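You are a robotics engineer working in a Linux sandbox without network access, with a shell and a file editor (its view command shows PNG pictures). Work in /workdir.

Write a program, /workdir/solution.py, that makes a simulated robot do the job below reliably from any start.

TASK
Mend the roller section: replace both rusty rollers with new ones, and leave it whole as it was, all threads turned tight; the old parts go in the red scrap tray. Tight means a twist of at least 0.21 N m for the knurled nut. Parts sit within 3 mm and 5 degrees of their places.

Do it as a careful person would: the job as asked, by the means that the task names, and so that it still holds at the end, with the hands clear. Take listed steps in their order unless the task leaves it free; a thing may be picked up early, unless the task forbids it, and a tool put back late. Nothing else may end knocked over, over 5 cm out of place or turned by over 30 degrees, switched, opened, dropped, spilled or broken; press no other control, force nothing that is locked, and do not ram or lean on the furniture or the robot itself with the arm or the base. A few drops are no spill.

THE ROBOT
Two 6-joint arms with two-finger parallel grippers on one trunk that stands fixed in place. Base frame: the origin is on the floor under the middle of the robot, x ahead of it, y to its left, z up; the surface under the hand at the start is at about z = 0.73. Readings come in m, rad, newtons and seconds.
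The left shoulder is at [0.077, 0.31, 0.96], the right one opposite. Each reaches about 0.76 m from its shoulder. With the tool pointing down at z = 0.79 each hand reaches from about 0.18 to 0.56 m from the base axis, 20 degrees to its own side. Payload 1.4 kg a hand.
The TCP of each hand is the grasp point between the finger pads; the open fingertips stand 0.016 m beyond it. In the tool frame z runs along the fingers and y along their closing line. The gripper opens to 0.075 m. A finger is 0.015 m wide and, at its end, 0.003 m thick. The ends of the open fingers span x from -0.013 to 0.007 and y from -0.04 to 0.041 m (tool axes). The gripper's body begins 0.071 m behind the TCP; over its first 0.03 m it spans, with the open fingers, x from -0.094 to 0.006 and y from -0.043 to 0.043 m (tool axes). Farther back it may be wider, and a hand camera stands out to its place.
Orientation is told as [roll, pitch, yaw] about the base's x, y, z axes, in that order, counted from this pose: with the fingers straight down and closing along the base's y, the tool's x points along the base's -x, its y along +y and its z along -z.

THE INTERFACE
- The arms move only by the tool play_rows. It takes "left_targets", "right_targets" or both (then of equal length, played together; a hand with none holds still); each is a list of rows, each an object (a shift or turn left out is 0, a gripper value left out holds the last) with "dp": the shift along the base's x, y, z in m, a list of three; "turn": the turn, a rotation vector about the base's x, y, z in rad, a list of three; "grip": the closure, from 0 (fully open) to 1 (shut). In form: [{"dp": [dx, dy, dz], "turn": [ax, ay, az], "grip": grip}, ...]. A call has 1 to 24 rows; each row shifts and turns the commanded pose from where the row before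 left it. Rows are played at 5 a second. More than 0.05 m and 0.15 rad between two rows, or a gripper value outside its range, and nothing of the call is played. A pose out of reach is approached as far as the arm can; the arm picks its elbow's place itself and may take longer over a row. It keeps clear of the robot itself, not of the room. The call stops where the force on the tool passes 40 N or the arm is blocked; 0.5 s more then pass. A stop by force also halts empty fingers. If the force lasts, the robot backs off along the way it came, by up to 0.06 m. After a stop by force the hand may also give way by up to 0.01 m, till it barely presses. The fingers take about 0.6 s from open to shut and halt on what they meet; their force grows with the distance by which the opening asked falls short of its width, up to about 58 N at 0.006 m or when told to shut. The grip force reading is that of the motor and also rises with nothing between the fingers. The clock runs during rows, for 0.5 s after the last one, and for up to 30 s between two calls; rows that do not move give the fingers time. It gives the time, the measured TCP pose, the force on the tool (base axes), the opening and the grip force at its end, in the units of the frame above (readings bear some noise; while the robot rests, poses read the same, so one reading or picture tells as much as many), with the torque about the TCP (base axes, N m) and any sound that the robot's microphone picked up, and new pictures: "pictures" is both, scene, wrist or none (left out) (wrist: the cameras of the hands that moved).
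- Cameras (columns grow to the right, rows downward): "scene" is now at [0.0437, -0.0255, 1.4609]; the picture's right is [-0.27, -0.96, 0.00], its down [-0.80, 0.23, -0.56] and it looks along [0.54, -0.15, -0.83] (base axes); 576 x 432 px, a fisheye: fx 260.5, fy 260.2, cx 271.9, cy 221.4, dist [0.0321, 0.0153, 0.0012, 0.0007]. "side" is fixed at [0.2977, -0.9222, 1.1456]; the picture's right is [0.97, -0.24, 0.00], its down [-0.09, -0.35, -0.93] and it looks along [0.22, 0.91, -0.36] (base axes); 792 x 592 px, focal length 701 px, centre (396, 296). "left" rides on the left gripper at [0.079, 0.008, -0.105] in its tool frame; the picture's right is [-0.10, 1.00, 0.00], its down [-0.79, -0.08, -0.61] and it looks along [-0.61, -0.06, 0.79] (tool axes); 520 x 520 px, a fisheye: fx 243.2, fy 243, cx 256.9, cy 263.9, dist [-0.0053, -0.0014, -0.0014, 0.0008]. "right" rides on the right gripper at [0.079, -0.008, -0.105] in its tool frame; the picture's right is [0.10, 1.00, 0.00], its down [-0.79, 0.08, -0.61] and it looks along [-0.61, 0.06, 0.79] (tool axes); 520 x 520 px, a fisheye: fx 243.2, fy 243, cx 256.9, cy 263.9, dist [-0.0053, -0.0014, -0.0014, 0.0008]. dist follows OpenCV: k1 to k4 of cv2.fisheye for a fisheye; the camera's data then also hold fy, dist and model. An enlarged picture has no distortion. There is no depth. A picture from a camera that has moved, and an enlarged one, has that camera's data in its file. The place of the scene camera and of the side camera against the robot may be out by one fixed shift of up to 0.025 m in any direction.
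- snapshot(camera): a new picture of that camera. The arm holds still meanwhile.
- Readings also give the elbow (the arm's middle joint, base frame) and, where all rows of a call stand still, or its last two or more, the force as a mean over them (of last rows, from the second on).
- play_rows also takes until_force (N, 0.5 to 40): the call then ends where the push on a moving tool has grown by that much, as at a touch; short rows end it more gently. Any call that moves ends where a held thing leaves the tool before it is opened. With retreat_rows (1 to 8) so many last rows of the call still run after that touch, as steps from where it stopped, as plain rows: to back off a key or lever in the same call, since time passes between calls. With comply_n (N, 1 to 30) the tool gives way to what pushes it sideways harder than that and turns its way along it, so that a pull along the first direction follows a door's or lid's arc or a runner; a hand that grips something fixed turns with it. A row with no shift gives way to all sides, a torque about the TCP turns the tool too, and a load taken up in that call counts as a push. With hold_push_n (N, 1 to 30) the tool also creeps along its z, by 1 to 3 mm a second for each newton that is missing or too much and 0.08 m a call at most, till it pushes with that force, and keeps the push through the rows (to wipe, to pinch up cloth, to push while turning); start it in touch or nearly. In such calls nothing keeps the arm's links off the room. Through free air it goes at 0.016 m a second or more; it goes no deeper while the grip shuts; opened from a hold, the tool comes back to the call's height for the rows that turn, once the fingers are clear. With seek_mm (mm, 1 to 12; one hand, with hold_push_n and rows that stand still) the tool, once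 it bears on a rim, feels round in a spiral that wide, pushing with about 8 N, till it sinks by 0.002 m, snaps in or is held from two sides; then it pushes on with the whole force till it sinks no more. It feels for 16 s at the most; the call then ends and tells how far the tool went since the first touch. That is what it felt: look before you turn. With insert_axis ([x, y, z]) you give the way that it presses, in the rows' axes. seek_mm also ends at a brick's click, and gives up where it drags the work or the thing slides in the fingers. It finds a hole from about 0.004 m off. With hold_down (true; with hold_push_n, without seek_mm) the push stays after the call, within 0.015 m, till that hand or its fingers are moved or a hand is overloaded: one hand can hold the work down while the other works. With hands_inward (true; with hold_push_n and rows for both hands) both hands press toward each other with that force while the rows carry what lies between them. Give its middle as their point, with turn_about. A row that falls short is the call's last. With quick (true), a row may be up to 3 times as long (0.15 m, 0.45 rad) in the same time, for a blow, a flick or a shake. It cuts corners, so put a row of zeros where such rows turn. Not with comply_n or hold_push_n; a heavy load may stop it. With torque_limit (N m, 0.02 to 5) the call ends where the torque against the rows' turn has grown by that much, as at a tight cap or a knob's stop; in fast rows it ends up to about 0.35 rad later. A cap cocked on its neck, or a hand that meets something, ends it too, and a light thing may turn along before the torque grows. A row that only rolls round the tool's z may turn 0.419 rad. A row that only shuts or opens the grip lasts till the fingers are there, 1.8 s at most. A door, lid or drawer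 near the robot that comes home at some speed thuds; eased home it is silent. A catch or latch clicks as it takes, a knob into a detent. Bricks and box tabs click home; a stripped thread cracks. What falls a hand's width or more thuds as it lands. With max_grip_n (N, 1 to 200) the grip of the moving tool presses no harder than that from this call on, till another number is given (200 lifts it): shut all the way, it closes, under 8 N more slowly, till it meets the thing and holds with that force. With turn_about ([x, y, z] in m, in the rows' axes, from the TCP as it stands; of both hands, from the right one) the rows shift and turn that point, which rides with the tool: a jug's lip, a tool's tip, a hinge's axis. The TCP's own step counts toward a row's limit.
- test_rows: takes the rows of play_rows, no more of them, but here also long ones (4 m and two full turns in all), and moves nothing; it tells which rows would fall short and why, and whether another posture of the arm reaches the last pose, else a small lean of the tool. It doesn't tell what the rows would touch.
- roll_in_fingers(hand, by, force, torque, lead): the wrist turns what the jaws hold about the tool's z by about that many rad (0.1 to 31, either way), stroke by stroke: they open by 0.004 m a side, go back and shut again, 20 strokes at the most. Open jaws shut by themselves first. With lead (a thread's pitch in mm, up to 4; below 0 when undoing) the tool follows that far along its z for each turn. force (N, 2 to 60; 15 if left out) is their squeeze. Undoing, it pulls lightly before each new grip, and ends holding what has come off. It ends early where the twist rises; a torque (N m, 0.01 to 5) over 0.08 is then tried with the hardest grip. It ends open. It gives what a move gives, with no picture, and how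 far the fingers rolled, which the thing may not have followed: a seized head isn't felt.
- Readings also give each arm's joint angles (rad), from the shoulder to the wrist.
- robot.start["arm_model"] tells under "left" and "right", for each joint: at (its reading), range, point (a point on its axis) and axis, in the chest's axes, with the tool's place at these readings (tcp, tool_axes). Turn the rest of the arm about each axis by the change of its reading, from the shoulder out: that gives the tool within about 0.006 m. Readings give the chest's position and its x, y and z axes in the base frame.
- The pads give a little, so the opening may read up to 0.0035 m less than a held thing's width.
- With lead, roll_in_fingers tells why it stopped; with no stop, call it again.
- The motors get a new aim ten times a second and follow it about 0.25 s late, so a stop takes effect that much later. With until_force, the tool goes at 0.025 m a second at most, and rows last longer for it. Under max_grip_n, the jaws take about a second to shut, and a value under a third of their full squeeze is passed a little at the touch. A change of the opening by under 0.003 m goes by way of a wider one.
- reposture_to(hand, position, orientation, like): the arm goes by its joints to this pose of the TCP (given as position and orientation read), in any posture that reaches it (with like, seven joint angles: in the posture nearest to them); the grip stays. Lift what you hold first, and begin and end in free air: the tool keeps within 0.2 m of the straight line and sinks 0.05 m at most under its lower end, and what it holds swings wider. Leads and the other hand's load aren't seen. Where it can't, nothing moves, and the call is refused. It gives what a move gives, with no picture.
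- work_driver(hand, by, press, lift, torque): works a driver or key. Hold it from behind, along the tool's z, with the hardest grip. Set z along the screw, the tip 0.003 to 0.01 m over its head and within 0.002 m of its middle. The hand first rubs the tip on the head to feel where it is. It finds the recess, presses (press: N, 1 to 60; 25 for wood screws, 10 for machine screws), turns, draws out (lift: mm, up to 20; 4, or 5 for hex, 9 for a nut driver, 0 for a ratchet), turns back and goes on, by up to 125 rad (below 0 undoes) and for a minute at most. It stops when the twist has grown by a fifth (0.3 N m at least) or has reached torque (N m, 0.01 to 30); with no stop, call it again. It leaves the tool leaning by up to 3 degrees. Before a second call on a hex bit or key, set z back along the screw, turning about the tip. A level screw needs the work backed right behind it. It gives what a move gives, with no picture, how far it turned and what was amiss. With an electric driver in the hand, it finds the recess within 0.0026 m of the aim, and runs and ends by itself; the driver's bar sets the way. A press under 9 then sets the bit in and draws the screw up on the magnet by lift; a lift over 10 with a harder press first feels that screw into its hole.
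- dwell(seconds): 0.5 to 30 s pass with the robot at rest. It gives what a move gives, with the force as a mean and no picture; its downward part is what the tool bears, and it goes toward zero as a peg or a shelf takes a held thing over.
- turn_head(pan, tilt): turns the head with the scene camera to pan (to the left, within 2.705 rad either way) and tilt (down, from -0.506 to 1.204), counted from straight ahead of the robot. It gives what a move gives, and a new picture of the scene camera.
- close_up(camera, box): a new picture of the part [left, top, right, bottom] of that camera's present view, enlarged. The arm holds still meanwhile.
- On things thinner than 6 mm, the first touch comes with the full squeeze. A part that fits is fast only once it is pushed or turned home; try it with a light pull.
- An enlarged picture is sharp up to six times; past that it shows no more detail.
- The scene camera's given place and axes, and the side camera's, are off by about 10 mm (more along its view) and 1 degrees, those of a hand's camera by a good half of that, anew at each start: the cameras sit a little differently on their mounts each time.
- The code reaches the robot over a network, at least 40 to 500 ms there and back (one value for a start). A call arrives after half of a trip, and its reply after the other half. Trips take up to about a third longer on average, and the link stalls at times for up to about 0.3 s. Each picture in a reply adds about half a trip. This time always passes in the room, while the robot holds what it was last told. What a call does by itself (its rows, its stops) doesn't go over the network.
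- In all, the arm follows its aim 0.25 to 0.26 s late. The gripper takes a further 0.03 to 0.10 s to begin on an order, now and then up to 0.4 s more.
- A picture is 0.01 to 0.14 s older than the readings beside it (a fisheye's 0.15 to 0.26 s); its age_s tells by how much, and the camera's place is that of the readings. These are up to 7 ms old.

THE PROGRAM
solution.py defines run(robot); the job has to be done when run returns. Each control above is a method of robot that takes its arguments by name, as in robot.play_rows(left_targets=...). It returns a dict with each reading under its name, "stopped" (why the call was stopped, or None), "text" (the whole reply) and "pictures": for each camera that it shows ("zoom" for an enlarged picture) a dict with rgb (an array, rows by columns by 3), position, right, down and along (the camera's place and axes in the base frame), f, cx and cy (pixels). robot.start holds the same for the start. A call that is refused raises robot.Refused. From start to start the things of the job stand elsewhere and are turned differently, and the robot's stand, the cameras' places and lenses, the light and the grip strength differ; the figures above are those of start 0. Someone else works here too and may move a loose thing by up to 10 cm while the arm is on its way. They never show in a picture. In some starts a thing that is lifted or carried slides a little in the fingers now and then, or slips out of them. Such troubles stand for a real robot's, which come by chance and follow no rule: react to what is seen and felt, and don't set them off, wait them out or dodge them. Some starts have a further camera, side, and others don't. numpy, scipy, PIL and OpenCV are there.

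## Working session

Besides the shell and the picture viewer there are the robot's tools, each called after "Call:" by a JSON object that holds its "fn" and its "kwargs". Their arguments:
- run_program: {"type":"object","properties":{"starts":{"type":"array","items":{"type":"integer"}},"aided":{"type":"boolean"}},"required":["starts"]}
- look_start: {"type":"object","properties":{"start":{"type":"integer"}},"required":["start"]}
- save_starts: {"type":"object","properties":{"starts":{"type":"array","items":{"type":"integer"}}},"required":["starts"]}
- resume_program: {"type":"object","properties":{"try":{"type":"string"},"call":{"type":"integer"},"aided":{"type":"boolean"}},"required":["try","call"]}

Start 0 reads:
time: 0.0
left_position: [0.2723, 0.4499, 0.9769]
left_orientation: [0.002, 0.0, 0.014]
left_contact_force: [0.6, 0.4, -0.2]
left_torque: [-0.04, 0.01, 0.0]
left_grip_width: 0.0747
left_gripper_force: 0.0
left_joint angles: [-0.531, 0.094, 0.0, 1.738, 1.307, 1.571, -0.517]
left_elbow: [0.0991, 0.3228, 1.2239]
right_position: [0.3386, -0.2002, 0.9781]
right_orientation: [0.014, 0.004, 0.01]
right_contact_force: [-0.6, -0.8, 0.9]
right_torque: [0.02, 0.02, -0.03]
right_grip_width: 0.0751
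right_gripper_force: 0.0
right_joint angles: [0.295, 0.251, 0.0, 1.55, 1.34, 1.557, 0.283]
right_elbow: [0.1412, -0.2722, 1.2158]
chest position: [-0.0001, -0.0001, 0.96]
chest axes: [[1.0, 0.0, 0.0], [0.0, 1.0, 0.0], [0.0, 0.0, 1.0]]
head pan, tilt: [-0.276, 0.979]
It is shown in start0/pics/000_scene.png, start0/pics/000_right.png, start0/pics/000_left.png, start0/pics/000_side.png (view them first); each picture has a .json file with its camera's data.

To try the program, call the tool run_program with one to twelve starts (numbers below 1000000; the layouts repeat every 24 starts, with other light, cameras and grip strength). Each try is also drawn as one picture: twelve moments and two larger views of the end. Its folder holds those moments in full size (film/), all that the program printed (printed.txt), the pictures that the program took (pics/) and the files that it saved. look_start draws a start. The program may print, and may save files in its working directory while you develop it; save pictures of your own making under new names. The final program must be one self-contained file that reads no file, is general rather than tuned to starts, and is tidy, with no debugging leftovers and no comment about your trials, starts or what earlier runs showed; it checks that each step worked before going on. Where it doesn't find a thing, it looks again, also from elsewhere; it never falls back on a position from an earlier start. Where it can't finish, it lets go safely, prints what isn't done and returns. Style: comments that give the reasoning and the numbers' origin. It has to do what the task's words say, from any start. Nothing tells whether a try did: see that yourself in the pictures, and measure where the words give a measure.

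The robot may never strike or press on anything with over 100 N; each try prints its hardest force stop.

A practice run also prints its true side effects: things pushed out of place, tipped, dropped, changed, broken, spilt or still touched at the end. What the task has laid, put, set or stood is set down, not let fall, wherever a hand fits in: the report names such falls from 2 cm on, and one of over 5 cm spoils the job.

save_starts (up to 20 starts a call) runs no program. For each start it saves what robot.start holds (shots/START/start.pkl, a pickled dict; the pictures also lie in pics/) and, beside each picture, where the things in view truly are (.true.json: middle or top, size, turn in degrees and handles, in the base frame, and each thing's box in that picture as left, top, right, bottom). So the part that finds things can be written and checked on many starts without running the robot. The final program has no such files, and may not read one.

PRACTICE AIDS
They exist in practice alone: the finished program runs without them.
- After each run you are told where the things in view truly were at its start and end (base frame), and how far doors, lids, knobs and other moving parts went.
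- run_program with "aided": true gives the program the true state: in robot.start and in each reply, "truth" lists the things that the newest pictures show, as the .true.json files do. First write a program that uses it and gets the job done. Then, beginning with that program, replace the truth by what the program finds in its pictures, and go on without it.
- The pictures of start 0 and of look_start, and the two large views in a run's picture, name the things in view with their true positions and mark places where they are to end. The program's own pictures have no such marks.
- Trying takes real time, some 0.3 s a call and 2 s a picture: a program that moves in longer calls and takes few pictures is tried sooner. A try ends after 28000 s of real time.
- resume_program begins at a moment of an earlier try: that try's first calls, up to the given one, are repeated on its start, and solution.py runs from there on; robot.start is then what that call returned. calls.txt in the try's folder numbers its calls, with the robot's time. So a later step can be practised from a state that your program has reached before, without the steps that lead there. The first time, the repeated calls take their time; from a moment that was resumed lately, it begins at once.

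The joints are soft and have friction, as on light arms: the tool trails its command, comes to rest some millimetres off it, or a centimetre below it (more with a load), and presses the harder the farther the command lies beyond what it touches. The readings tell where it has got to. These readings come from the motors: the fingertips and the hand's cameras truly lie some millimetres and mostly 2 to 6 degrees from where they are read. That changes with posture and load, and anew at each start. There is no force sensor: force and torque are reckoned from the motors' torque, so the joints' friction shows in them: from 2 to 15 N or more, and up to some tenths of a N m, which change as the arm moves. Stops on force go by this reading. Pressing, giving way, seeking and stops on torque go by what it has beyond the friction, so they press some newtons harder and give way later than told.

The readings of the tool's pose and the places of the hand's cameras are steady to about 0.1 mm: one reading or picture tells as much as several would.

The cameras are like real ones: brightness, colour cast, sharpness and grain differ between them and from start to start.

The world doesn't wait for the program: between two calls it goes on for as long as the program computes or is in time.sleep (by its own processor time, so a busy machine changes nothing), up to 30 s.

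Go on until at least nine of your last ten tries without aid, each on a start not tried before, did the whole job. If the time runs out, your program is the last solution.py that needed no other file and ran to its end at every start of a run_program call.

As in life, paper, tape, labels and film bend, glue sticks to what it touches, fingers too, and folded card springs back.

```bash
cd /workdir; ls -laR . | head -50; for f in start0/pics/*.json; do echo $f; cat $f; echo; done; nproc; free -g; python3 -c "import cv2, numpy, scipy; print(cv2.__version__, numpy.__version__, scipy.__version__)"; pip list 2>/dev/null
```

```text
.:
total 16
drwxr-xr-x  4 agent agent 4096 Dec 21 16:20 .
drwxr-xr-x 22 root  root  4096 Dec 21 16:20 ..
drwxr-xr-x  2 agent agent 4096 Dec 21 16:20 pics
drwxr-xr-x  3 agent agent 4096 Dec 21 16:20 start0

./pics:
total 8
drwxr-xr-x 2 agent agent 4096 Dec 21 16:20 .
drwxr-xr-x 4 agent agent 4096 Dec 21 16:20 ..

./start0:
total 12
drwxr-xr-x 3 agent agent 4096 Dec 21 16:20 .
drwxr-xr-x 4 agent agent 4096 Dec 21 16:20 ..
drwxr-xr-x 2 agent agent 4096 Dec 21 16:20 pics

./start0/pics:
total 1632
drwxr-xr-x 2 agent agent   4096 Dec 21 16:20 .
drwxr-xr-x 3 agent agent   4096 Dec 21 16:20 ..
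-rw-r--r-- 1 agent agent    277 Jan  1  1970 000_left.json
-rw-r--r-- 1 agent agent 337882 Jan  1  1970 000_left.png
-rw-r--r-- 1 agent agent    275 Jan  1  1970 000_right.json
-rw-r--r-- 1 agent agent 347400 Jan  1  1970 000_right.png
-rw-r--r-- 1 agent agent    271 Jan  1  1970 000_scene.json
-rw-r--r-- 1 agent agent 337937 Jan  1  1970 000_scene.png
-rw-r--r-- 1 agent agent    198 Jan  1  1970 000_side.json
-rw-r--r-- 1 agent agent 617128 Jan  1  1970 000_side.png
start0/pics/000_left.json
{"position": [0.1928, 0.4565, 1.0825], "right": [0.0858, 0.9963, 0.0011], "down": [0.7865, -0.0683, 0.6138], "along": [0.6116, -0.0518, -0.7895], "f": 243.2, "cx": 256.9, "cy": 263.9, "fy": 243.0, "dist": [-0.0053, -0.0014, -0.0014, 0.0008], "model": "fisheye", "age_s": 0.209}
start0/pics/000_right.json
{"position": [0.2606, -0.2107, 1.0828], "right": [-0.106, 0.9942, 0.0147], "down": [0.7876, 0.0749, 0.6117], "along": [0.6071, 0.0765, -0.791], "f": 243.2, "cx": 256.9, "cy": 263.9, "fy": 243.0, "dist": [-0.0053, -0.0014, -0.0014, 0.0008], "model": "fisheye", "age_s": 0.192}
start0/pics/000_scene.json
{"position": [0.0437, -0.0255, 1.4609], "right": [-0.273, -0.962, 0.0], "down": [-0.7989, 0.2267, -0.5572], "along": [0.536, -0.1521, -0.8304], "f": 260.5, "cx": 271.9, "cy": 221.4, "fy": 260.2, "dist": [0.0321, 0.0153, 0.0012, 0.0007], "model": "fisheye", "age_s": 0.18}
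start0/pics/000_side.json
{"position": [0.2977, -0.9222, 1.1456], "right": [0.9719, -0.2353, 0.0], "down": [-0.0853, -0.3522, -0.932], "along": [0.2193, 0.9059, -0.3623], "f": 700.9, "cx": 396.0, "cy": 296.0, "age_s": 0.117}
2
               total        used        free      shared  buff/cache   available
Mem:               3           0           3           0           0           3
Swap:              0           0           0
4.12.0 2.3.5 1.16.1
```

View /workdir/start0/pics/000_scene.png

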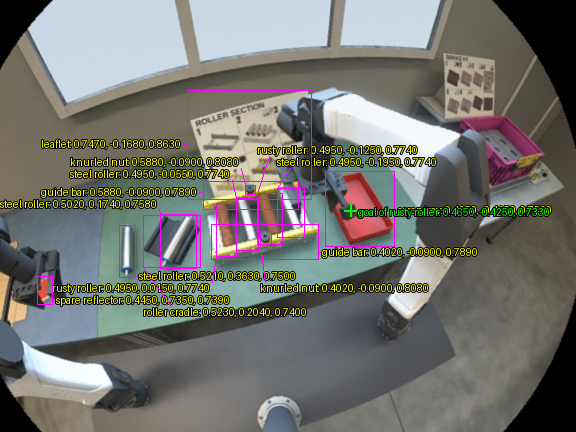

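View /workdir/start0/pics/000_right.png

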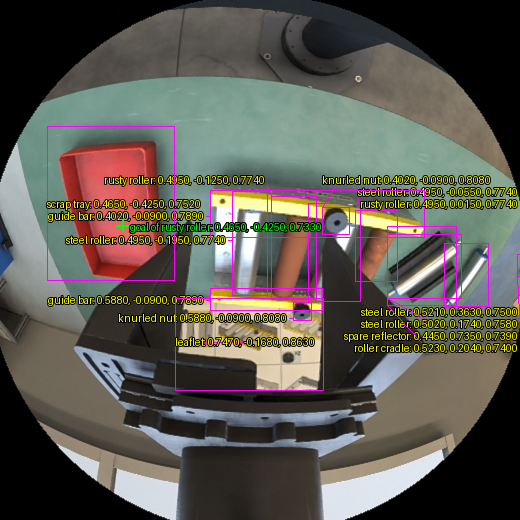

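View /workdir/start0/pics/000_left.png

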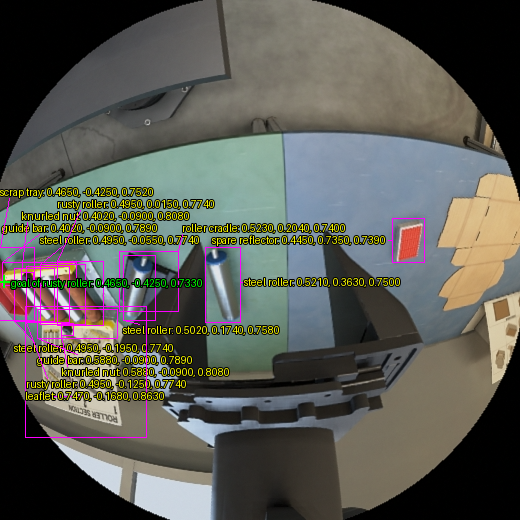

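View /workdir/start0/pics/000_side.png

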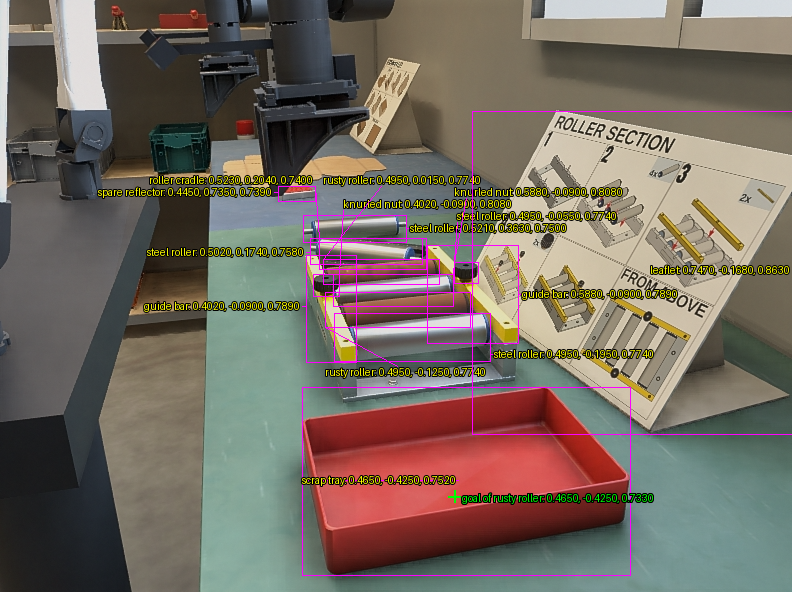

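Call:
{"fn": "save_starts", "kwargs": {"starts": [0,1,2,3,4,5,6,7,8,9,10,11]}}

```text
shots/0: start.pkl, pics/000_scene.true.json, pics/000_right.true.json, pics/000_left.true.json, pics/000_side.true.json
shots/1: start.pkl, pics/000_scene.true.json, pics/000_right.true.json, pics/000_left.true.json, pics/000_side.true.json
shots/2: start.pkl, pics/000_scene.true.json, pics/000_right.true.json, pics/000_left.true.json, pics/000_side.true.json
shots/3: start.pkl, pics/000_scene.true.json, pics/000_right.true.json, pics/000_left.true.json, pics/000_side.true.json
shots/4: start.pkl, pics/000_scene.true.json, pics/000_right.true.json, pics/000_left.true.json, pics/000_side.true.json
shots/5: start.pkl, pics/000_scene.true.json, pics/000_right.true.json, pics/000_left.true.json, pics/000_side.true.json
shots/6: start.pkl, pics/000_scene.true.json, pics/000_right.true.json, pics/000_left.true.json, pics/000_side.true.json
shots/7: start.pkl, pics/000_scene.true.json, pics/000_right.true.json, pics/000_left.true.json, pics/000_side.true.json
shots/8: start.pkl, pics/000_scene.true.json, pics/000_right.true.json, pics/000_left.true.json, pics/000_side.true.json
shots/9: start.pkl, pics/000_scene.true.json, pics/000_right.true.json, pics/000_left.true.json, pics/000_side.true.json
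shots/10: start.pkl, pics/000_scene.true.json, pics/000_right.true.json, pics/000_left.true.json, pics/000_side.true.json
shots/11: start.pkl, pics/000_scene.true.json, pics/000_right.true.json, pics/000_left.true.json, pics/000_side.true.json
```

```bash
cd /workdir; ls -R shots | head -40
```

```text
shots:
0
1
10
11
2
3
4
5
6
7
8
9

shots/0:
pics
start.pkl

shots/0/pics:
000_left.json
000_left.png
000_left.true.json
000_right.json
000_right.png
000_right.true.json
000_scene.json
000_scene.png
000_scene.true.json
000_side.json
000_side.png
000_side.true.json

shots/1:
pics
start.pkl

shots/1/pics:
000_left.json
000_left.png
000_left.true.json
```

Call:
{"fn": "save_starts", "kwargs": {"starts": [12,13,14,15,16,17,18,19,20,21,22,23]}}

```text
shots/12: start.pkl, pics/000_scene.true.json, pics/000_right.true.json, pics/000_left.true.json, pics/000_side.true.json
shots/13: start.pkl, pics/000_scene.true.json, pics/000_right.true.json, pics/000_left.true.json, pics/000_side.true.json
shots/14: start.pkl, pics/000_scene.true.json, pics/000_right.true.json, pics/000_left.true.json, pics/000_side.true.json
shots/15: start.pkl, pics/000_scene.true.json, pics/000_right.true.json, pics/000_left.true.json, pics/000_side.true.json
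shots/16: start.pkl, pics/000_scene.true.json, pics/000_right.true.json, pics/000_left.true.json, pics/000_side.true.json
shots/17: start.pkl, pics/000_scene.true.json, pics/000_right.true.json, pics/000_left.true.json, pics/000_side.true.json
shots/18: start.pkl, pics/000_scene.true.json, pics/000_right.true.json, pics/000_left.true.json, pics/000_side.true.json
shots/19: start.pkl, pics/000_scene.true.json, pics/000_right.true.json, pics/000_left.true.json, pics/000_side.true.json
shots/20: start.pkl, pics/000_scene.true.json, pics/000_right.true.json, pics/000_left.true.json, pics/000_side.true.json
shots/21: start.pkl, pics/000_scene.true.json, pics/000_right.true.json, pics/000_left.true.json, pics/000_side.true.json
shots/22: start.pkl, pics/000_scene.true.json, pics/000_right.true.json, pics/000_left.true.json, pics/000_side.true.json
shots/23: start.pkl, pics/000_scene.true.json, pics/000_right.true.json, pics/000_left.true.json, pics/000_side.true.json
```

```bash
cd /workdir; cat shots/0/pics/000_scene.true.json; echo; python3 -c "
import pickle
s=pickle.load(open('shots/0/start.pkl','rb'))
for k,v in s.items():
    if k=='pictures':
        for c,p in v.items(): print(c,{a:(b.shape if hasattr(b,'shape') and a=='rgb' else b) for a,b in p.items()})
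    else: print(k,repr(v))
"
```

```text
{"time_s": 0.0, "things": [{"name": "steel roller", "centre": [0.521, 0.363, 0.75], "size": [0.04, 0.2, 0.04], "yaw": -90.0, "tilt": 0, "foot_top_z": [0.73, 0.77], "box": [119, 225, 135, 277]}, {"name": "steel roller", "centre": [0.495, -0.055, 0.774], "size": [0.04, 0.2, 0.04], "yaw": -90.0, "tilt": 0, "foot_top_z": [0.754, 0.794], "box": [236, 198, 258, 250]}, {"name": "steel roller", "centre": [0.502, 0.174, 0.758], "size": [0.04, 0.2, 0.04], "yaw": -125.0, "tilt": 0, "foot_top_z": [0.738, 0.778], "box": [160, 214, 196, 268]}, {"name": "steel roller", "centre": [0.495, -0.195, 0.774], "size": [0.04, 0.2, 0.04], "yaw": -90.0, "tilt": 0, "foot_top_z": [0.754, 0.794], "box": [277, 188, 304, 237]}, {"name": "guide bar", "centre": [0.402, -0.09, 0.789], "size": [0.32, 0.016, 0.018], "yaw": -90.0, "tilt": 0, "foot_top_z": [0.78, 0.798], "box": [211, 224, 318, 259]}, {"name": "guide bar", "centre": [0.588, -0.09, 0.789], "size": [0.32, 0.016, 0.018], "yaw": -90.0, "tilt": 0, "foot_top_z": [0.78, 0.798], "box": [203, 181, 298, 209]}, {"name": "knurled nut", "centre": [0.402, -0.09, 0.808], "size": [0.03, 0.03, 0.021], "yaw": -90.0, "tilt": 0, "foot_top_z": [0.798, 0.819], "box": [260, 231, 271, 244]}, {"name": "knurled nut", "centre": [0.588, -0.09, 0.808], "size": [0.03, 0.03, 0.021], "yaw": -90.0, "tilt": 0, "foot_top_z": [0.798, 0.819], "box": [245, 185, 255, 194]}, {"name": "rusty roller", "centre": [0.495, 0.015, 0.774], "size": [0.04, 0.2, 0.04], "yaw": -90.0, "tilt": 0, "foot_top_z": [0.754, 0.794], "box": [216, 203, 236, 256]}, {"name": "rusty roller", "centre": [0.495, -0.125, 0.774], "size": [0.04, 0.2, 0.04], "yaw": -90.0, "tilt": 0, "foot_top_z": [0.754, 0.794], "box": [257, 193, 282, 244]}, {"name": "red scrap tray", "top":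 [0.465, -0.425, 0.733], "size": [0.148, 0.238], "yaw": -90.0}, {"name": "scrap tray", "centre": [0.465, -0.425, 0.752], "size": [0.16, 0.25, 0.045], "yaw": -90.0, "tilt": 0, "foot_top_z": [0.73, 0.775], "box": [325, 171, 394, 246]}, {"name": "spare reflector", "centre": [0.445, 0.735, 0.739], "size": [0.082, 0.052, 0.018], "yaw": 10.0, "tilt": 0, "foot_top_z": [0.73, 0.748], "box": [37, 276, 52, 304]}, {"name": "roller cradle", "centre": [0.523, 0.204, 0.74], "size": [0.15, 0.14, 0.02], "yaw": -125.0, "tilt": 0, "foot_top_z": [0.73, 0.75], "box": [143, 215, 200, 267]}, {"name": "leaflet", "centre": [0.747, -0.168, 0.863], "size": [0.42, 0.193, 0.265], "yaw": -82.0, "tilt": 0, "foot_top_z": [0.73, 0.995], "box": [187, 90, 311, 199]}]}
stopped None
text 'time: 0.0\nleft_position: [0.2723, 0.4499, 0.9769]\nleft_orientation: [0.002, 0.0, 0.014]\nleft_contact_force: [0.6, 0.4, -0.2]\nleft_torque: [-0.04, 0.01, 0.0]\nleft_grip_width: 0.0747\nleft_gripper_force: 0.0\nleft_joint angles: [-0.531, 0.094, 0.0, 1.738, 1.307, 1.571, -0.517]\nleft_elbow: [0.0991, 0.3228, 1.2239]\nright_position: [0.3386, -0.2002, 0.9781]\nright_orientation: [0.014, 0.004, 0.01]\nright_contact_force: [-0.6, -0.8, 0.9]\nright_torque: [0.02, 0.02, -0.03]\nright_grip_width: 0.0751\nright_gripper_force: 0.0\nright_joint angles: [0.295, 0.251, 0.0, 1.55, 1.34, 1.557, 0.283]\nright_elbow: [0.1412, -0.2722, 1.2158]\nchest position: [-0.0001, -0.0001, 0.96]\nchest axes: [[1.0, 0.0, 0.0], [0.0, 1.0, 0.0], [0.0, 0.0, 1.0]]\nhead pan, tilt: [-0.276, 0.979]'
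time 0.0
left_position [0.2723, 0.4499, 0.9769]
left_orientation [0.002, 0.0, 0.014]
left_contact_force [0.6, 0.4, -0.2]
left_torque [-0.04, 0.01, 0.0]
left_grip_width 0.0747
left_gripper_force 0.0
left_joint angles [-0.531, 0.094, 0.0, 1.738, 1.307, 1.571, -0.517]
left_elbow [0.0991, 0.3228, 1.2239]
right_position [0.3386, -0.2002, 0.9781]
right_orientation [0.014, 0.004, 0.01]
right_contact_force [-0.6, -0.8, 0.9]
right_torque [0.02, 0.02, -0.03]
right_grip_width 0.0751
right_gripper_force 0.0
right_joint angles [0.295, 0.251, 0.0, 1.55, 1.34, 1.557, 0.283]
right_elbow [0.1412, -0.2722, 1.2158]
chest position [-0.0001, -0.0001, 0.96]
chest axes [[1.0, 0.0, 0.0], [0.0, 1.0, 0.0], [0.0, 0.0, 1.0]]
head pan, tilt [-0.276, 0.979]
scene {'position': array([ 0.0437, -0.0255,  1.4609]), 'right': array([-0.273, -0.962,  0.   ]), 'down': array([-0.7989,  0.2267, -0.5572]), 'along': array([ 0.536 , -0.1521, -0.8304]), 'f': 260.5, 'cx': 271.9, 'cy': 221.4, 'fy': 260.2, 'dist': array([0.0321, 0.0153, 0.0012, 0.0007]), 'model': 'fisheye', 'age_s': 0.18, 'rgb': (432, 576, 3)}
right {'position': array([ 0.2606, -0.2107,  1.0828]), 'right': array([-0.106 ,  0.9942,  0.0147]), 'down': array([0.7876, 0.0749, 0.6117]), 'along': array([ 0.6071,  0.0765, -0.791 ]), 'f': 243.2, 'cx': 256.9, 'cy': 263.9, 'fy': 243.0, 'dist': array([-0.0053, -0.0014, -0.0014,  0.0008]), 'model': 'fisheye', 'age_s': 0.192, 'rgb': (520, 520, 3)}
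left {'position': array([0.1928, 0.4565, 1.0825]), 'right': array([0.0858, 0.9963, 0.0011]), 'down': array([ 0.7865, -0.0683,  0.6138]), 'along': array([ 0.6116, -0.0518, -0.7895]), 'f': 243.2, 'cx': 256.9, 'cy': 263.9, 'fy': 243.0, 'dist': array([-0.0053, -0.0014, -0.0014,  0.0008]), 'model': 'fisheye', 'age_s': 0.209, 'rgb': (520, 520, 3)}
side {'position': array([ 0.2977, -0.9222,  1.1456]), 'right': array([ 0.9719, -0.2353,  0.    ]), 'down': array([-0.0853, -0.3522, -0.932 ]), 'along': array([ 0.2193,  0.9059, -0.3623]), 'f': 700.9, 'cx': 396.0, 'cy': 296.0, 'age_s': 0.117, 'rgb': (592, 792, 3)}
arm_model {'left': {'at': [-0.53041, 0.09407, 0.0, 1.73922, 1.30778, 1.57149, -0.51679], 'range': [[-2.58309, 3.01942], [-1.53589, 2.05949], [0.0, 0.0], [0.03491, 3.05433], [-1.53589, 1.53589], [0.03491, 3.10669], [-2.05949, 2.05949]], 'point': [[0.06, 0.3, -0.0409], [0.0773, 0.3101, 0.0], [0.0773, 0.3101, 0.0], [0.0987, 0.3226, 0.2628], [0.3162, 0.4502, 0.2572], [0.3503, 0.4703, 0.1832], [0.3162, 0.4503, 0.1479]], 'axis': [[0.0, 0.0, -1.0], [-0.5059, 0.8626, 0.0], [0.0, 0.0, 0.0], [-0.5059, 0.8626, 0.0], [-0.5059, 0.8626, 0.0], [0.8626, 0.5059, 0.0005], [-0.0001, -0.0009, 1.0]], 'slides': [False, False, False, False, False, False, False], 'tcp': [0.2722, 0.4498, 0.0169], 'tool_axes': [[-0.9999, -0.0137, -0.0001], [-0.0137, 0.9999, 0.0009], [0.0001, 0.0009, -1.0]]}, 'right': {'at': [0.29426, 0.25098, 0.0, 1.5502, 1.34006, 1.55614, 0.28362], 'range': [[-2.58309, 3.01942], [-1.53589, 2.05949], [0.0, 0.0], [0.03491, 3.05433], [-1.53589, 1.53589], [0.03491, 3.10669], [-2.05949, 2.05949]], 'point': [[0.06, -0.3, -0.0409], [0.0791, -0.2942, 0.0], [0.0791, -0.2942, 0.0], [0.1419, -0.2752, 0.2557], [0.3833, -0.202, 0.2582], [0.4211, -0.1906, 0.1842], [0.3832, -0.2015, 0.1489]], 'axis':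 [[0.0, 0.0, 1.0], [-0.29, 0.957, 0.0], [0.0, 0.0, 0.0], [-0.29, 0.957, 0.0], [-0.29, 0.957, 0.0], [-0.957, -0.29, -0.0003], [-0.004, 0.0141, -0.9999]], 'slides': [False, False, False, False, False, False, False], 'tcp': [0.3387, -0.2001, 0.0181], 'tool_axes': [[-0.9999, -0.0107, 0.0038], [-0.0106, 0.9998, 0.0142], [-0.004, 0.0141, -0.9999]]}}
```

```bash
cd /workdir; python3 -c "
import json,glob,pickle
for s in range(24):
    d={}
    for f in glob.glob(f'shots/{s}/pics/*.true.json'):
        for t in json.load(open(f))['things']:
            d[(t['name'],tuple(t.get('centre',t.get('top'))))]=t
    st=pickle.load(open(f'shots/{s}/start.pkl','rb'))
    print('---',s,list(st['pictures']),st['left_position'],st['right_position'],st['head pan, tilt'],st['chest position'])
    for k in sorted(d):
        t=d[k]
        if t['name']=='red scrap tray' or t['name']=='knurled nut':continue
        print('  ',k[0],k[1],t['size'],t['yaw'],t.get('tilt'))
"
```

```text
--- 0 ['scene', 'right', 'left', 'side'] [0.2723, 0.4499, 0.9769] [0.3386, -0.2002, 0.9781] [-0.276, 0.979] [-0.0001, -0.0001, 0.96]
   guide bar (0.402, -0.09, 0.789) [0.32, 0.016, 0.018] -90.0 0
   guide bar (0.588, -0.09, 0.789) [0.32, 0.016, 0.018] -90.0 0
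   leaflet (0.747, -0.168, 0.863) [0.42, 0.193, 0.265] -82.0 0
   roller cradle (0.523, 0.204, 0.74) [0.15, 0.14, 0.02] -125.0 0
   rusty roller (0.495, -0.125, 0.774) [0.04, 0.2, 0.04] -90.0 0
   rusty roller (0.495, 0.015, 0.774) [0.04, 0.2, 0.04] -90.0 0
   scrap tray (0.465, -0.425, 0.752) [0.16, 0.25, 0.045] -90.0 0
   spare reflector (0.445, 0.735, 0.739) [0.082, 0.052, 0.018] 10.0 0
   steel roller (0.495, -0.195, 0.774) [0.04, 0.2, 0.04] -90.0 0
   steel roller (0.495, -0.055, 0.774) [0.04, 0.2, 0.04] -90.0 0
   steel roller (0.502, 0.174, 0.758) [0.04, 0.2, 0.04] -125.0 0
   steel roller (0.521, 0.363, 0.75) [0.04, 0.2, 0.04] -90.0 0
--- 1 ['scene', 'right', 'left', 'side'] [0.2698, 0.0433, 0.9798] [0.303, -0.3124, 0.9773] [-0.059, 0.937] [-0.0001, 0.0001, 0.9599]
   guide bar (0.302, -0.19, 0.789) [0.32, 0.016, 0.018] -90.0 0
   guide bar (0.488, -0.19, 0.789) [0.32, 0.016, 0.018] -90.0 0
   leaflet (0.707, -0.303, 0.863) [0.42, 0.193, 0.265] -87.0 0
   roller cradle (0.319, 0.172, 0.74) [0.15, 0.14, 0.02] -98.0 0
   rusty roller (0.395, -0.225, 0.774) [0.04, 0.2, 0.04] -90.0 0
   rusty roller (0.395, -0.085, 0.774) [0.04, 0.2, 0.04] -90.0 0
   scrap tray (0.365, -0.525, 0.752) [0.16, 0.25, 0.045] -90.0 0
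   steel roller (0.324, 0.208, 0.758) [0.04, 0.2, 0.04] -98.0 0
   steel roller (0.395, -0.295, 0.774) [0.04, 0.2, 0.04] -90.0 0
   steel roller (0.395, -0.155, 0.774) [0.04, 0.2, 0.04] -90.0 0
   steel roller (0.518, 0.042, 0.75) [0.04, 0.2, 0.04] 126.0 0
--- 2 ['scene', 'right', 'left', 'side'] [0.2926, 0.1579, 0.9778] [0.3013, -0.1385, 0.9774] [0.363, 1.157] [-0.0, 0.0001, 0.9599]
   guide bar (0.352, -0.04, 0.789) [0.32, 0.016, 0.018] -90.0 0
   guide bar (0.538, -0.04, 0.789) [0.32, 0.016, 0.018] -90.0 0
   roller cradle (0.415, 0.28, 0.74) [0.15, 0.14, 0.02] -90.0 0
   rusty roller (0.445, -0.075, 0.774) [0.04, 0.2, 0.04] -90.0 0
   rusty roller (0.445, 0.065, 0.774) [0.04, 0.2, 0.04] -90.0 0
   scrap tray (0.415, -0.375, 0.752) [0.16, 0.25, 0.045] -90.0 0
   steel roller (0.401, 0.44, 0.75) [0.04, 0.2, 0.04] -54.0 0
   steel roller (0.445, -0.145, 0.774) [0.04, 0.2, 0.04] -90.0 0
   steel roller (0.445, -0.005, 0.774) [0.04, 0.2, 0.04] -90.0 0
   steel roller (0.57, 0.211, 0.75) [0.04, 0.2, 0.04] 142.0 0
--- 3 ['scene', 'right', 'left', 'side'] [0.2602, 0.0925, 1.0067] [0.3352, -0.2048, 0.9777] [-0.188, 0.96] [0.0001, 0.0002, 0.96]
   guide bar (0.402, -0.09, 0.789) [0.32, 0.016, 0.018] -90.0 0
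   guide bar (0.588, -0.09, 0.789) [0.32, 0.016, 0.018] -90.0 0
   roller cradle (0.465, 0.23, 0.74) [0.15, 0.14, 0.02] -90.0 0
   rusty roller (0.495, -0.125, 0.774) [0.04, 0.2, 0.04] -90.0 0
   rusty roller (0.495, 0.015, 0.774) [0.04, 0.2, 0.04] -90.0 0
   scrap tray (0.465, -0.425, 0.752) [0.16, 0.25, 0.045] -90.0 0
   steel roller (0.387, 0.326, 0.75) [0.04, 0.2, 0.04] -56.0 0
   steel roller (0.495, -0.195, 0.774) [0.04, 0.2, 0.04] -90.0 0
   steel roller (0.495, -0.055, 0.774) [0.04, 0.2, 0.04] -90.0 0
   steel roller (0.53, 0.108, 0.75) [0.04, 0.2, 0.04] -89.0 0
--- 4 ['scene', 'right', 'left', 'side'] [0.2669, 0.047, 0.9811] [0.3155, -0.2393, 0.9769] [-0.169, 0.801] [-0.0002, -0.0001, 0.9598]
   guide bar (0.452, -0.14, 0.789) [0.32, 0.016, 0.018] -90.0 0
   guide bar (0.638, -0.14, 0.789) [0.32, 0.016, 0.018] -90.0 0
   roller cradle (0.515, 0.18, 0.74) [0.15, 0.14, 0.02] -90.0 0
   rusty roller (0.545, -0.175, 0.774) [0.04, 0.2, 0.04] -90.0 0
   rusty roller (0.545, -0.035, 0.774) [0.04, 0.2, 0.04] -90.0 0
   scrap tray (0.515, -0.475, 0.752) [0.16, 0.25, 0.045] -90.0 0
   steel roller (0.417, 0.061, 0.75) [0.04, 0.2, 0.04] 93.0 0
   steel roller (0.436, 0.271, 0.75) [0.04, 0.2, 0.04] -73.0 0
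   steel roller (0.545, -0.245, 0.774) [0.04, 0.2, 0.04] -90.0 0
   steel roller (0.545, -0.105, 0.774) [0.04, 0.2, 0.04] -90.0 0
--- 5 ['scene', 'right', 'left', 'side'] [0.2681, 0.0552, 0.9784] [0.3134, -0.2927, 0.9776] [-0.319, 1.201] [-0.0, -0.0, 0.96]
   guide bar (0.402, -0.19, 0.789) [0.32, 0.016, 0.018] -90.0 0
   guide bar (0.588, -0.19, 0.789) [0.32, 0.016, 0.018] -90.0 0
   roller cradle (0.486, 0.098, 0.74) [0.15, 0.14, 0.02] -62.0 0
   rusty roller (0.495, -0.225, 0.774) [0.04, 0.2, 0.04] -90.0 0
   rusty roller (0.495, -0.085, 0.774) [0.04, 0.2, 0.04] -90.0 0
   scrap tray (0.465, -0.525, 0.752) [0.16, 0.25, 0.045] -90.0 0
   steel roller (0.435, 0.297, 0.75) [0.04, 0.2, 0.04] 58.0 0
   steel roller (0.495, -0.295, 0.774) [0.04, 0.2, 0.04] -90.0 0
   steel roller (0.495, -0.155, 0.774) [0.04, 0.2, 0.04] -90.0 0
   steel roller (0.503, 0.066, 0.758) [0.04, 0.2, 0.04] -62.0 0
--- 6 ['scene', 'right', 'left', 'side'] [0.2811, 0.4332, 1.0121] [0.2885, -0.1654, 0.9778] [-0.087, 1.133] [-0.0001, -0.0001, 0.9601]
   guide bar (0.352, -0.09, 0.789) [0.32, 0.016, 0.018] -90.0 0
   guide bar (0.538, -0.09, 0.789) [0.32, 0.016, 0.018] -90.0 0
   roller cradle (0.547, 0.237, 0.74) [0.15, 0.14, 0.02] -88.0 0
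   rusty roller (0.445, -0.125, 0.774) [0.04, 0.2, 0.04] -90.0 0
   rusty roller (0.445, 0.015, 0.774) [0.04, 0.2, 0.04] -90.0 0
   scrap tray (0.415, -0.425, 0.752) [0.16, 0.25, 0.045] -90.0 0
   spare reflector (0.395, 0.735, 0.739) [0.082, 0.052, 0.018] 10.0 0
   steel roller (0.445, -0.195, 0.774) [0.04, 0.2, 0.04] -90.0 0
   steel roller (0.445, -0.055, 0.774) [0.04, 0.2, 0.04] -90.0 0
   steel roller (0.471, 0.108, 0.75) [0.04, 0.2, 0.04] 105.0 0
   steel roller (0.548, 0.201, 0.758) [0.04, 0.2, 0.04] -88.0 0
--- 7 ['scene', 'right', 'left', 'side'] [0.298, 0.1528, 0.9773] [0.3165, -0.1005, 0.978] [-0.19, 1.07] [-0.0001, -0.0001, 0.9599]
   guide bar (0.302, -0.04, 0.789) [0.32, 0.016, 0.018] -90.0 0
   guide bar (0.488, -0.04, 0.789) [0.32, 0.016, 0.018] -90.0 0
   leaflet (0.666, -0.105, 0.863) [0.42, 0.193, 0.265] -78.0 0
   roller cradle (0.455, 0.294, 0.74) [0.15, 0.14, 0.02] -102.0 0
   rusty roller (0.395, -0.075, 0.774) [0.04, 0.2, 0.04] -90.0 0
   rusty roller (0.395, 0.065, 0.774) [0.04, 0.2, 0.04] -90.0 0
   scrap tray (0.365, -0.375, 0.752) [0.16, 0.25, 0.045] -90.0 0
   steel roller (0.347, 0.182, 0.75) [0.04, 0.2, 0.04] 81.0 107
   steel roller (0.395, -0.145, 0.774) [0.04, 0.2, 0.04] -90.0 0
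   steel roller (0.395, -0.005, 0.774) [0.04, 0.2, 0.04] -90.0 0
   steel roller (0.462, 0.329, 0.758) [0.04, 0.2, 0.04] -102.0 0
--- 8 ['scene', 'right', 'left', 'side'] [0.2706, 0.0437, 0.9789] [0.2979, -0.2575, 0.9775] [0.133, 0.86] [-0.0001, -0.0, 0.9601]
   guide bar (0.302, -0.14, 0.789) [0.32, 0.016, 0.018] -90.0 0
   guide bar (0.488, -0.14, 0.789) [0.32, 0.016, 0.018] -90.0 0
   leaflet (0.686, -0.129, 0.863) [0.42, 0.193, 0.265] -92.0 0
   roller cradle (0.365, 0.181, 0.74) [0.15, 0.14, 0.02] -90.0 0
   rusty roller (0.395, -0.175, 0.774) [0.04, 0.2, 0.04] -90.0 0
   rusty roller (0.395, -0.035, 0.774) [0.04, 0.2, 0.04] -90.0 0
   scrap tray (0.365, -0.475, 0.752) [0.16, 0.25, 0.045] -90.0 0
   steel roller (0.298, 0.087, 0.75) [0.04, 0.2, 0.04] -108.0 111
   steel roller (0.395, -0.245, 0.774) [0.04, 0.2, 0.04] -90.0 0
   steel roller (0.395, -0.105, 0.774) [0.04, 0.2, 0.04] -90.0 0
   steel roller (0.426, 0.302, 0.75) [0.04, 0.2, 0.04] -93.0 0
--- 9 ['scene', 'right', 'left', 'side'] [0.2935, 0.1612, 0.9775] [0.311, -0.1205, 0.9776] [-0.042, 1.018] [0.0001, 0.0001, 0.9601]
   guide bar (0.352, 0.01, 0.789) [0.32, 0.016, 0.018] -90.0 0
   guide bar (0.538, 0.01, 0.789) [0.32, 0.016, 0.018] -90.0 0
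   leaflet (0.708, -0.088, 0.863) [0.42, 0.193, 0.265] -85.0 0
   roller cradle (0.446, 0.374, 0.74) [0.15, 0.14, 0.02] -87.0 0
   rusty roller (0.445, -0.025, 0.774) [0.04, 0.2, 0.04] -90.0 0
   rusty roller (0.445, 0.115, 0.774) [0.04, 0.2, 0.04] -90.0 0
   scrap tray (0.415, -0.325, 0.752) [0.16, 0.25, 0.045] -90.0 0
   steel roller (0.445, -0.095, 0.774) [0.04, 0.2, 0.04] -90.0 0
   steel roller (0.445, 0.045, 0.774) [0.04, 0.2, 0.04] -90.0 0
   steel roller (0.448, 0.338, 0.758) [0.04, 0.2, 0.04] -87.0 0
   steel roller (0.564, 0.229, 0.75) [0.04, 0.2, 0.04] 82.0 0
--- 10 ['scene', 'right', 'left', 'side'] [0.3381, 0.3757, 0.9784] [0.2723, 0.0557, 0.9769] [0.187, 0.707] [-0.0, 0.0, 0.96]
   guide bar (0.383, 0.327, 0.789) [0.32, 0.016, 0.018] -45.0 0
   guide bar (0.515, 0.458, 0.789) [0.32, 0.016, 0.018] -45.0 0
   leaflet (0.685, 0.598, 0.863) [0.42, 0.193, 0.265] -39.0 0
   roller cradle (0.202, 0.598, 0.74) [0.15, 0.14, 0.02] -45.0 0
   rusty roller (0.375, 0.467, 0.774) [0.04, 0.2, 0.04] -45.0 0
   rusty roller (0.474, 0.368, 0.774) [0.04, 0.2, 0.04] -45.0 0
   steel roller (0.266, 0.354, 0.75) [0.04, 0.2, 0.04] -127.0 0
   steel roller (0.424, 0.417, 0.774) [0.04, 0.2, 0.04] -45.0 0
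   steel roller (0.455, 0.591, 0.75) [0.04, 0.2, 0.04] -139.0 0
   steel roller (0.523, 0.318, 0.774) [0.04, 0.2, 0.04] -45.0 0
--- 11 ['scene', 'right', 'left', 'side'] [0.2602, 0.0869, 1.017] [0.3253, -0.2166, 0.9786] [-0.162, 1.059] [-0.0001, 0.0001, 0.9603]
   guide bar (0.352, -0.09, 0.789) [0.32, 0.016, 0.018] -90.0 0
   guide bar (0.538, -0.09, 0.789) [0.32, 0.016, 0.018] -90.0 0
   roller cradle (0.415, 0.23, 0.74) [0.15, 0.14, 0.02] -90.0 0
   rusty roller (0.445, -0.125, 0.774) [0.04, 0.2, 0.04] -90.0 0
   rusty roller (0.445, 0.015, 0.774) [0.04, 0.2, 0.04] -90.0 0
   scrap tray (0.415, -0.425, 0.752) [0.16, 0.25, 0.045] -90.0 0
   steel roller (0.325, 0.117, 0.75) [0.04, 0.2, 0.04] -106.0 0
   steel roller (0.379, 0.374, 0.75) [0.04, 0.2, 0.04] -77.0 0
   steel roller (0.445, -0.195, 0.774) [0.04, 0.2, 0.04] -90.0 0
   steel roller (0.445, -0.055, 0.774) [0.04, 0.2, 0.04] -90.0 0
--- 12 ['scene', 'right', 'left', 'side'] [0.2938, 0.1588, 1.0117] [0.3138, -0.1083, 0.9781] [0.368, 1.201] [-0.0, -0.0001, 0.96]
   guide bar (0.352, 0.01, 0.789) [0.32, 0.016, 0.018] -90.0 0
   guide bar (0.538, 0.01, 0.789) [0.32, 0.016, 0.018] -90.0 0
   leaflet (0.667, -0.072, 0.863) [0.42, 0.193, 0.265] -90.0 0
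   roller cradle (0.386, 0.358, 0.74) [0.15, 0.14, 0.02] -80.0 0
   rusty roller (0.445, -0.025, 0.774) [0.04, 0.2, 0.04] -90.0 0
   rusty roller (0.445, 0.115, 0.774) [0.04, 0.2, 0.04] -90.0 0
   scrap tray (0.415, -0.325, 0.752) [0.16, 0.25, 0.045] -90.0 0
   steel roller (0.379, 0.393, 0.758) [0.04, 0.2, 0.04] -80.0 0
   steel roller (0.445, -0.095, 0.774) [0.04, 0.2, 0.04] -90.0 0
   steel roller (0.445, 0.045, 0.774) [0.04, 0.2, 0.04] -90.0 0
   steel roller (0.547, 0.228, 0.75) [0.04, 0.2, 0.04] -70.0 0
--- 13 ['scene', 'right', 'left', 'side'] [0.3106, 0.1148, 0.9787] [0.3064, -0.128, 0.9775] [-0.305, 0.771] [0.0, -0.0001, 0.96]
   guide bar (0.352, -0.04, 0.789) [0.32, 0.016, 0.018] -90.0 0
   guide bar (0.538, -0.04, 0.789) [0.32, 0.016, 0.018] -90.0 0
   leaflet (0.673, 0.026, 0.863) [0.42, 0.193, 0.265] -92.0 0
   roller cradle (0.372, 0.323, 0.74) [0.15, 0.14, 0.02] -98.0 0
   rusty roller (0.445, -0.075, 0.774) [0.04, 0.2, 0.04] -90.0 0
   rusty roller (0.445, 0.065, 0.774) [0.04, 0.2, 0.04] -90.0 0
   scrap tray (0.415, -0.375, 0.752) [0.16, 0.25, 0.045] -90.0 0
   steel roller (0.284, 0.077, 0.75) [0.04, 0.2, 0.04] -7.0 0
   steel roller (0.367, 0.287, 0.758) [0.04, 0.2, 0.04] -98.0 0
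   steel roller (0.445, -0.145, 0.774) [0.04, 0.2, 0.04] -90.0 0
   steel roller (0.445, -0.005, 0.774) [0.04, 0.2, 0.04] -90.0 0
--- 14 ['scene', 'right', 'left', 'side'] [0.3104, 0.1164, 0.9784] [0.2998, -0.1438, 1.0045] [-0.295, 0.963] [0.0, -0.0001, 0.9601]
   guide bar (0.302, -0.09, 0.789) [0.32, 0.016, 0.018] -90.0 0
   guide bar (0.488, -0.09, 0.789) [0.32, 0.016, 0.018] -90.0 0
   leaflet (0.697, -0.215, 0.863) [0.42, 0.193, 0.265] -90.0 0
   roller cradle (0.318, 0.274, 0.74) [0.15, 0.14, 0.02] -72.0 0
   rusty roller (0.395, -0.125, 0.774) [0.04, 0.2, 0.04] -90.0 0
   rusty roller (0.395, 0.015, 0.774) [0.04, 0.2, 0.04] -90.0 0
   scrap tray (0.365, -0.425, 0.752) [0.16, 0.25, 0.045] -90.0 0
   steel roller (0.3, 0.119, 0.75) [0.04, 0.2, 0.04] -101.0 114
   steel roller (0.307, 0.309, 0.758) [0.04, 0.2, 0.04] -72.0 0
   steel roller (0.395, -0.195, 0.774) [0.04, 0.2, 0.04] -90.0 0
   steel roller (0.395, -0.055, 0.774) [0.04, 0.2, 0.04] -90.0 0
--- 15 ['scene', 'right', 'left', 'side'] [0.2923, 0.16, 0.9778] [0.2706, -0.4483, 0.9749] [-0.073, 1.201] [-0.0001, -0.0001, 0.96]
   divider (0.435, -0.805, 0.786) [0.003, 0.262, 0.096] -90.0 0
   guide bar (0.352, -0.04, 0.789) [0.32, 0.016, 0.018] -90.0 0
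   guide bar (0.538, -0.04, 0.789) [0.32, 0.016, 0.018] -90.0 0
   roller cradle (0.415, 0.28, 0.74) [0.15, 0.14, 0.02] -90.0 0
   rusty roller (0.445, -0.075, 0.774) [0.04, 0.2, 0.04] -90.0 0
   rusty roller (0.445, 0.065, 0.774) [0.04, 0.2, 0.04] -90.0 0
   scrap tray (0.415, -0.375, 0.752) [0.16, 0.25, 0.045] -90.0 0
   steel roller (0.32, 0.194, 0.75) [0.04, 0.2, 0.04] 58.0 0
   steel roller (0.445, -0.145, 0.774) [0.04, 0.2, 0.04] -90.0 0
   steel roller (0.445, -0.005, 0.774) [0.04, 0.2, 0.04] -90.0 0
   steel roller (0.451, 0.432, 0.75) [0.04, 0.2, 0.04] 68.0 0
--- 16 ['scene', 'right', 'left', 'side'] [0.2956, 0.155, 1.0023] [0.3043, -0.1386, 1.01] [-0.152, 1.152] [0.0002, -0.0001, 0.9601]
   guide bar (0.402, -0.04, 0.789) [0.32, 0.016, 0.018] -90.0 0
   guide bar (0.588, -0.04, 0.789) [0.32, 0.016, 0.018] -90.0 0
   roller cradle (0.411, 0.304, 0.74) [0.15, 0.14, 0.02] -101.0 0
   rusty roller (0.495, -0.075, 0.774) [0.04, 0.2, 0.04] -90.0 0
   rusty roller (0.495, 0.065, 0.774) [0.04, 0.2, 0.04] -90.0 0
   scrap tray (0.465, -0.375, 0.752) [0.16, 0.25, 0.045] -90.0 0
   steel roller (0.418, 0.34, 0.758) [0.04, 0.2, 0.04] -101.0 0
   steel roller (0.427, 0.265, 0.758) [0.04, 0.2, 0.04] -102.0 9
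   steel roller (0.495, -0.145, 0.774) [0.04, 0.2, 0.04] -90.0 0
   steel roller (0.495, -0.005, 0.774) [0.04, 0.2, 0.04] -90.0 0
--- 17 ['scene', 'right', 'left', 'side'] [0.2603, 0.0744, 0.9804] [0.3186, -0.2359, 1.0213] [-0.386, 0.747] [0.0001, 0.0001, 0.9599]
   guide bar (0.352, -0.14, 0.789) [0.32, 0.016, 0.018] -90.0 0
   guide bar (0.538, -0.14, 0.789) [0.32, 0.016, 0.018] -90.0 0
   roller cradle (0.482, 0.13, 0.74) [0.15, 0.14, 0.02] -91.0 0
   rusty roller (0.445, -0.175, 0.774) [0.04, 0.2, 0.04] -90.0 0
   rusty roller (0.445, -0.035, 0.774) [0.04, 0.2, 0.04] -90.0 0
   scrap tray (0.415, -0.475, 0.752) [0.16, 0.25, 0.045] -90.0 0
   steel roller (0.436, 0.35, 0.75) [0.04, 0.2, 0.04] -113.0 0
   steel roller (0.445, -0.245, 0.774) [0.04, 0.2, 0.04] -90.0 0
   steel roller (0.445, -0.105, 0.774) [0.04, 0.2, 0.04] -90.0 0
   steel roller (0.482, 0.094, 0.758) [0.04, 0.2, 0.04] -91.0 0
--- 18 ['scene', 'right', 'left', 'side'] [0.2991, 0.1432, 0.9781] [0.3038, -0.132, 0.9781] [-0.391, 1.201] [-0.0001, -0.0001, 0.9601]
   guide bar (0.402, -0.04, 0.789) [0.32, 0.016, 0.018] -90.0 0
   guide bar (0.588, -0.04, 0.789) [0.32, 0.016, 0.018] -90.0 0
   roller cradle (0.471, 0.296, 0.74) [0.15, 0.14, 0.02] -95.0 0
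   rusty roller (0.495, -0.075, 0.774) [0.04, 0.2, 0.04] -90.0 0
   rusty roller (0.495, 0.065, 0.774) [0.04, 0.2, 0.04] -90.0 0
   scrap tray (0.465, -0.375, 0.752) [0.16, 0.25, 0.045] -90.0 0
   steel roller (0.311, 0.271, 0.75) [0.04, 0.2, 0.04] 12.0 0
   steel roller (0.495, -0.145, 0.774) [0.04, 0.2, 0.04] -90.0 0
   steel roller (0.495, -0.005, 0.774) [0.04, 0.2, 0.04] -90.0 0
   steel roller (0.616, 0.199, 0.752) [0.04, 0.2, 0.04] -105.0 2
--- 19 ['scene', 'right', 'left', 'side'] [0.2699, 0.0518, 0.9795] [0.3377, -0.203, 0.9784] [0.044, 0.698] [-0.0, 0.0, 0.9599]
   guide bar (0.302, -0.14, 0.789) [0.32, 0.016, 0.018] -90.0 0
   guide bar (0.488, -0.14, 0.789) [0.32, 0.016, 0.018] -90.0 0
   leaflet (0.723, -0.129, 0.863) [0.42, 0.193, 0.265] -93.0 0
   roller cradle (0.459, 0.196, 0.74) [0.15, 0.14, 0.02] -68.0 0
   rusty roller (0.395, -0.175, 0.774) [0.04, 0.2, 0.04] -90.0 0
   rusty roller (0.395, -0.035, 0.774) [0.04, 0.2, 0.04] -90.0 0
   scrap tray (0.365, -0.475, 0.752) [0.16, 0.25, 0.045] -90.0 0
   steel roller (0.395, -0.245, 0.774) [0.04, 0.2, 0.04] -90.0 0
   steel roller (0.395, -0.105, 0.774) [0.04, 0.2, 0.04] -90.0 0
   steel roller (0.445, 0.23, 0.758) [0.04, 0.2, 0.04] -68.0 0
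   steel roller (0.481, 0.105, 0.75) [0.04, 0.2, 0.04] -69.0 138
--- 20 ['scene', 'right', 'left', 'side'] [0.2669, 0.0625, 0.9787] [0.3225, -0.2267, 0.9774] [-0.408, 1.201] [-0.0002, 0.0001, 0.96]
   guide bar (0.352, -0.14, 0.789) [0.32, 0.016, 0.018] -90.0 0
   guide bar (0.538, -0.14, 0.789) [0.32, 0.016, 0.018] -90.0 0
   roller cradle (0.497, 0.169, 0.74) [0.15, 0.14, 0.02] -68.0 0
   rusty roller (0.445, -0.175, 0.774) [0.04, 0.2, 0.04] -90.0 0
   rusty roller (0.445, -0.035, 0.774) [0.04, 0.2, 0.04] -90.0 0
   scrap tray (0.415, -0.475, 0.752) [0.16, 0.25, 0.045] -90.0 0
   steel roller (0.279, 0.002, 0.75) [0.04, 0.2, 0.04] -173.0 0
   steel roller (0.445, -0.245, 0.774) [0.04, 0.2, 0.04] -90.0 0
   steel roller (0.445, -0.105, 0.774) [0.04, 0.2, 0.04] -90.0 0
   steel roller (0.619, 0.174, 0.755) [0.04, 0.2, 0.04] -75.0 8
--- 21 ['scene', 'right', 'left', 'side'] [0.2818, 0.3214, 1.0097] [0.2678, 0.0401, 0.9783] [0.358, 0.792] [0.0, 0.0, 0.9602]
   guide bar (0.454, 0.185, 0.789) [0.32, 0.016, 0.018] -45.0 0
   guide bar (0.585, 0.317, 0.789) [0.32, 0.016, 0.018] -45.0 0
   roller cradle (0.259, 0.48, 0.74) [0.15, 0.14, 0.02] -52.0 0
   rusty roller (0.445, 0.325, 0.774) [0.04, 0.2, 0.04] -45.0 0
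   rusty roller (0.544, 0.226, 0.774) [0.04, 0.2, 0.04] -45.0 0
   steel roller (0.237, 0.508, 0.758) [0.04, 0.2, 0.04] -52.0 0
   steel roller (0.473, 0.465, 0.75) [0.04, 0.2, 0.04] -39.0 0
   steel roller (0.495, 0.276, 0.774) [0.04, 0.2, 0.04] -45.0 0
   steel roller (0.594, 0.177, 0.774) [0.04, 0.2, 0.04] -45.0 0
--- 22 ['scene', 'right', 'left', 'side'] [0.2961, 0.1547, 0.9774] [0.3175, -0.0972, 0.9778] [-0.312, 0.93] [-0.0002, 0.0002, 0.96]
   guide bar (0.402, -0.04, 0.789) [0.32, 0.016, 0.018] -90.0 0
   guide bar (0.588, -0.04, 0.789) [0.32, 0.016, 0.018] -90.0 0
   roller cradle (0.452, 0.325, 0.74) [0.15, 0.14, 0.02] -90.0 0
   rusty roller (0.495, -0.075, 0.774) [0.04, 0.2, 0.04] -90.0 0
   rusty roller (0.495, 0.065, 0.774) [0.04, 0.2, 0.04] -90.0 0
   scrap tray (0.465, -0.375, 0.752) [0.16, 0.25, 0.045] -90.0 0
   steel roller (0.452, 0.361, 0.758) [0.04, 0.2, 0.04] -90.0 0
   steel roller (0.495, -0.145, 0.774) [0.04, 0.2, 0.04] -90.0 0
   steel roller (0.495, -0.005, 0.774) [0.04, 0.2, 0.04] -90.0 0
   steel roller (0.585, 0.233, 0.752) [0.04, 0.2, 0.04] 40.0 1
--- 23 ['scene', 'right', 'left', 'side'] [0.3057, 0.1274, 0.9782] [0.3361, -0.2054, 0.9779] [-0.182, 0.894] [-0.0, 0.0001, 0.96]
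   guide bar (0.352, -0.09, 0.789) [0.32, 0.016, 0.018] -90.0 0
   guide bar (0.538, -0.09, 0.789) [0.32, 0.016, 0.018] -90.0 0
   roller cradle (0.415, 0.23, 0.74) [0.15, 0.14, 0.02] -90.0 0
   rusty roller (0.445, -0.125, 0.774) [0.04, 0.2, 0.04] -90.0 0
   rusty roller (0.445, 0.015, 0.774) [0.04, 0.2, 0.04] -90.0 0
   scrap tray (0.415, -0.425, 0.752) [0.16, 0.25, 0.045] -90.0 0
   steel roller (0.376, 0.368, 0.75) [0.04, 0.2, 0.04] 127.0 0
   steel roller (0.445, -0.195, 0.774) [0.04, 0.2, 0.04] -90.0 0
   steel roller (0.445, -0.055, 0.774) [0.04, 0.2, 0.04] -90.0 0
   steel roller (0.481, 0.138, 0.75) [0.04, 0.2, 0.04] 96.0 135
```

```bash
cd /workdir; mkdir -p tmp; python3 -c "
import cv2,numpy as np
for n,r in enumerate([range(0,12),range(12,24)]):
    ims=[cv2.imread(f'shots/{s}/pics/000_scene.png') for s in r]
    for im,s in zip(ims,r): cv2.putText(im,str(s),(10,30),0,1,(0,255,255),2)
    cv2.imwrite(f'tmp/m{n}.png',np.vstack([np.hstack(ims[i:i+3]) for i in range(0,12,3)]))
"
```

```text
(no output)
```

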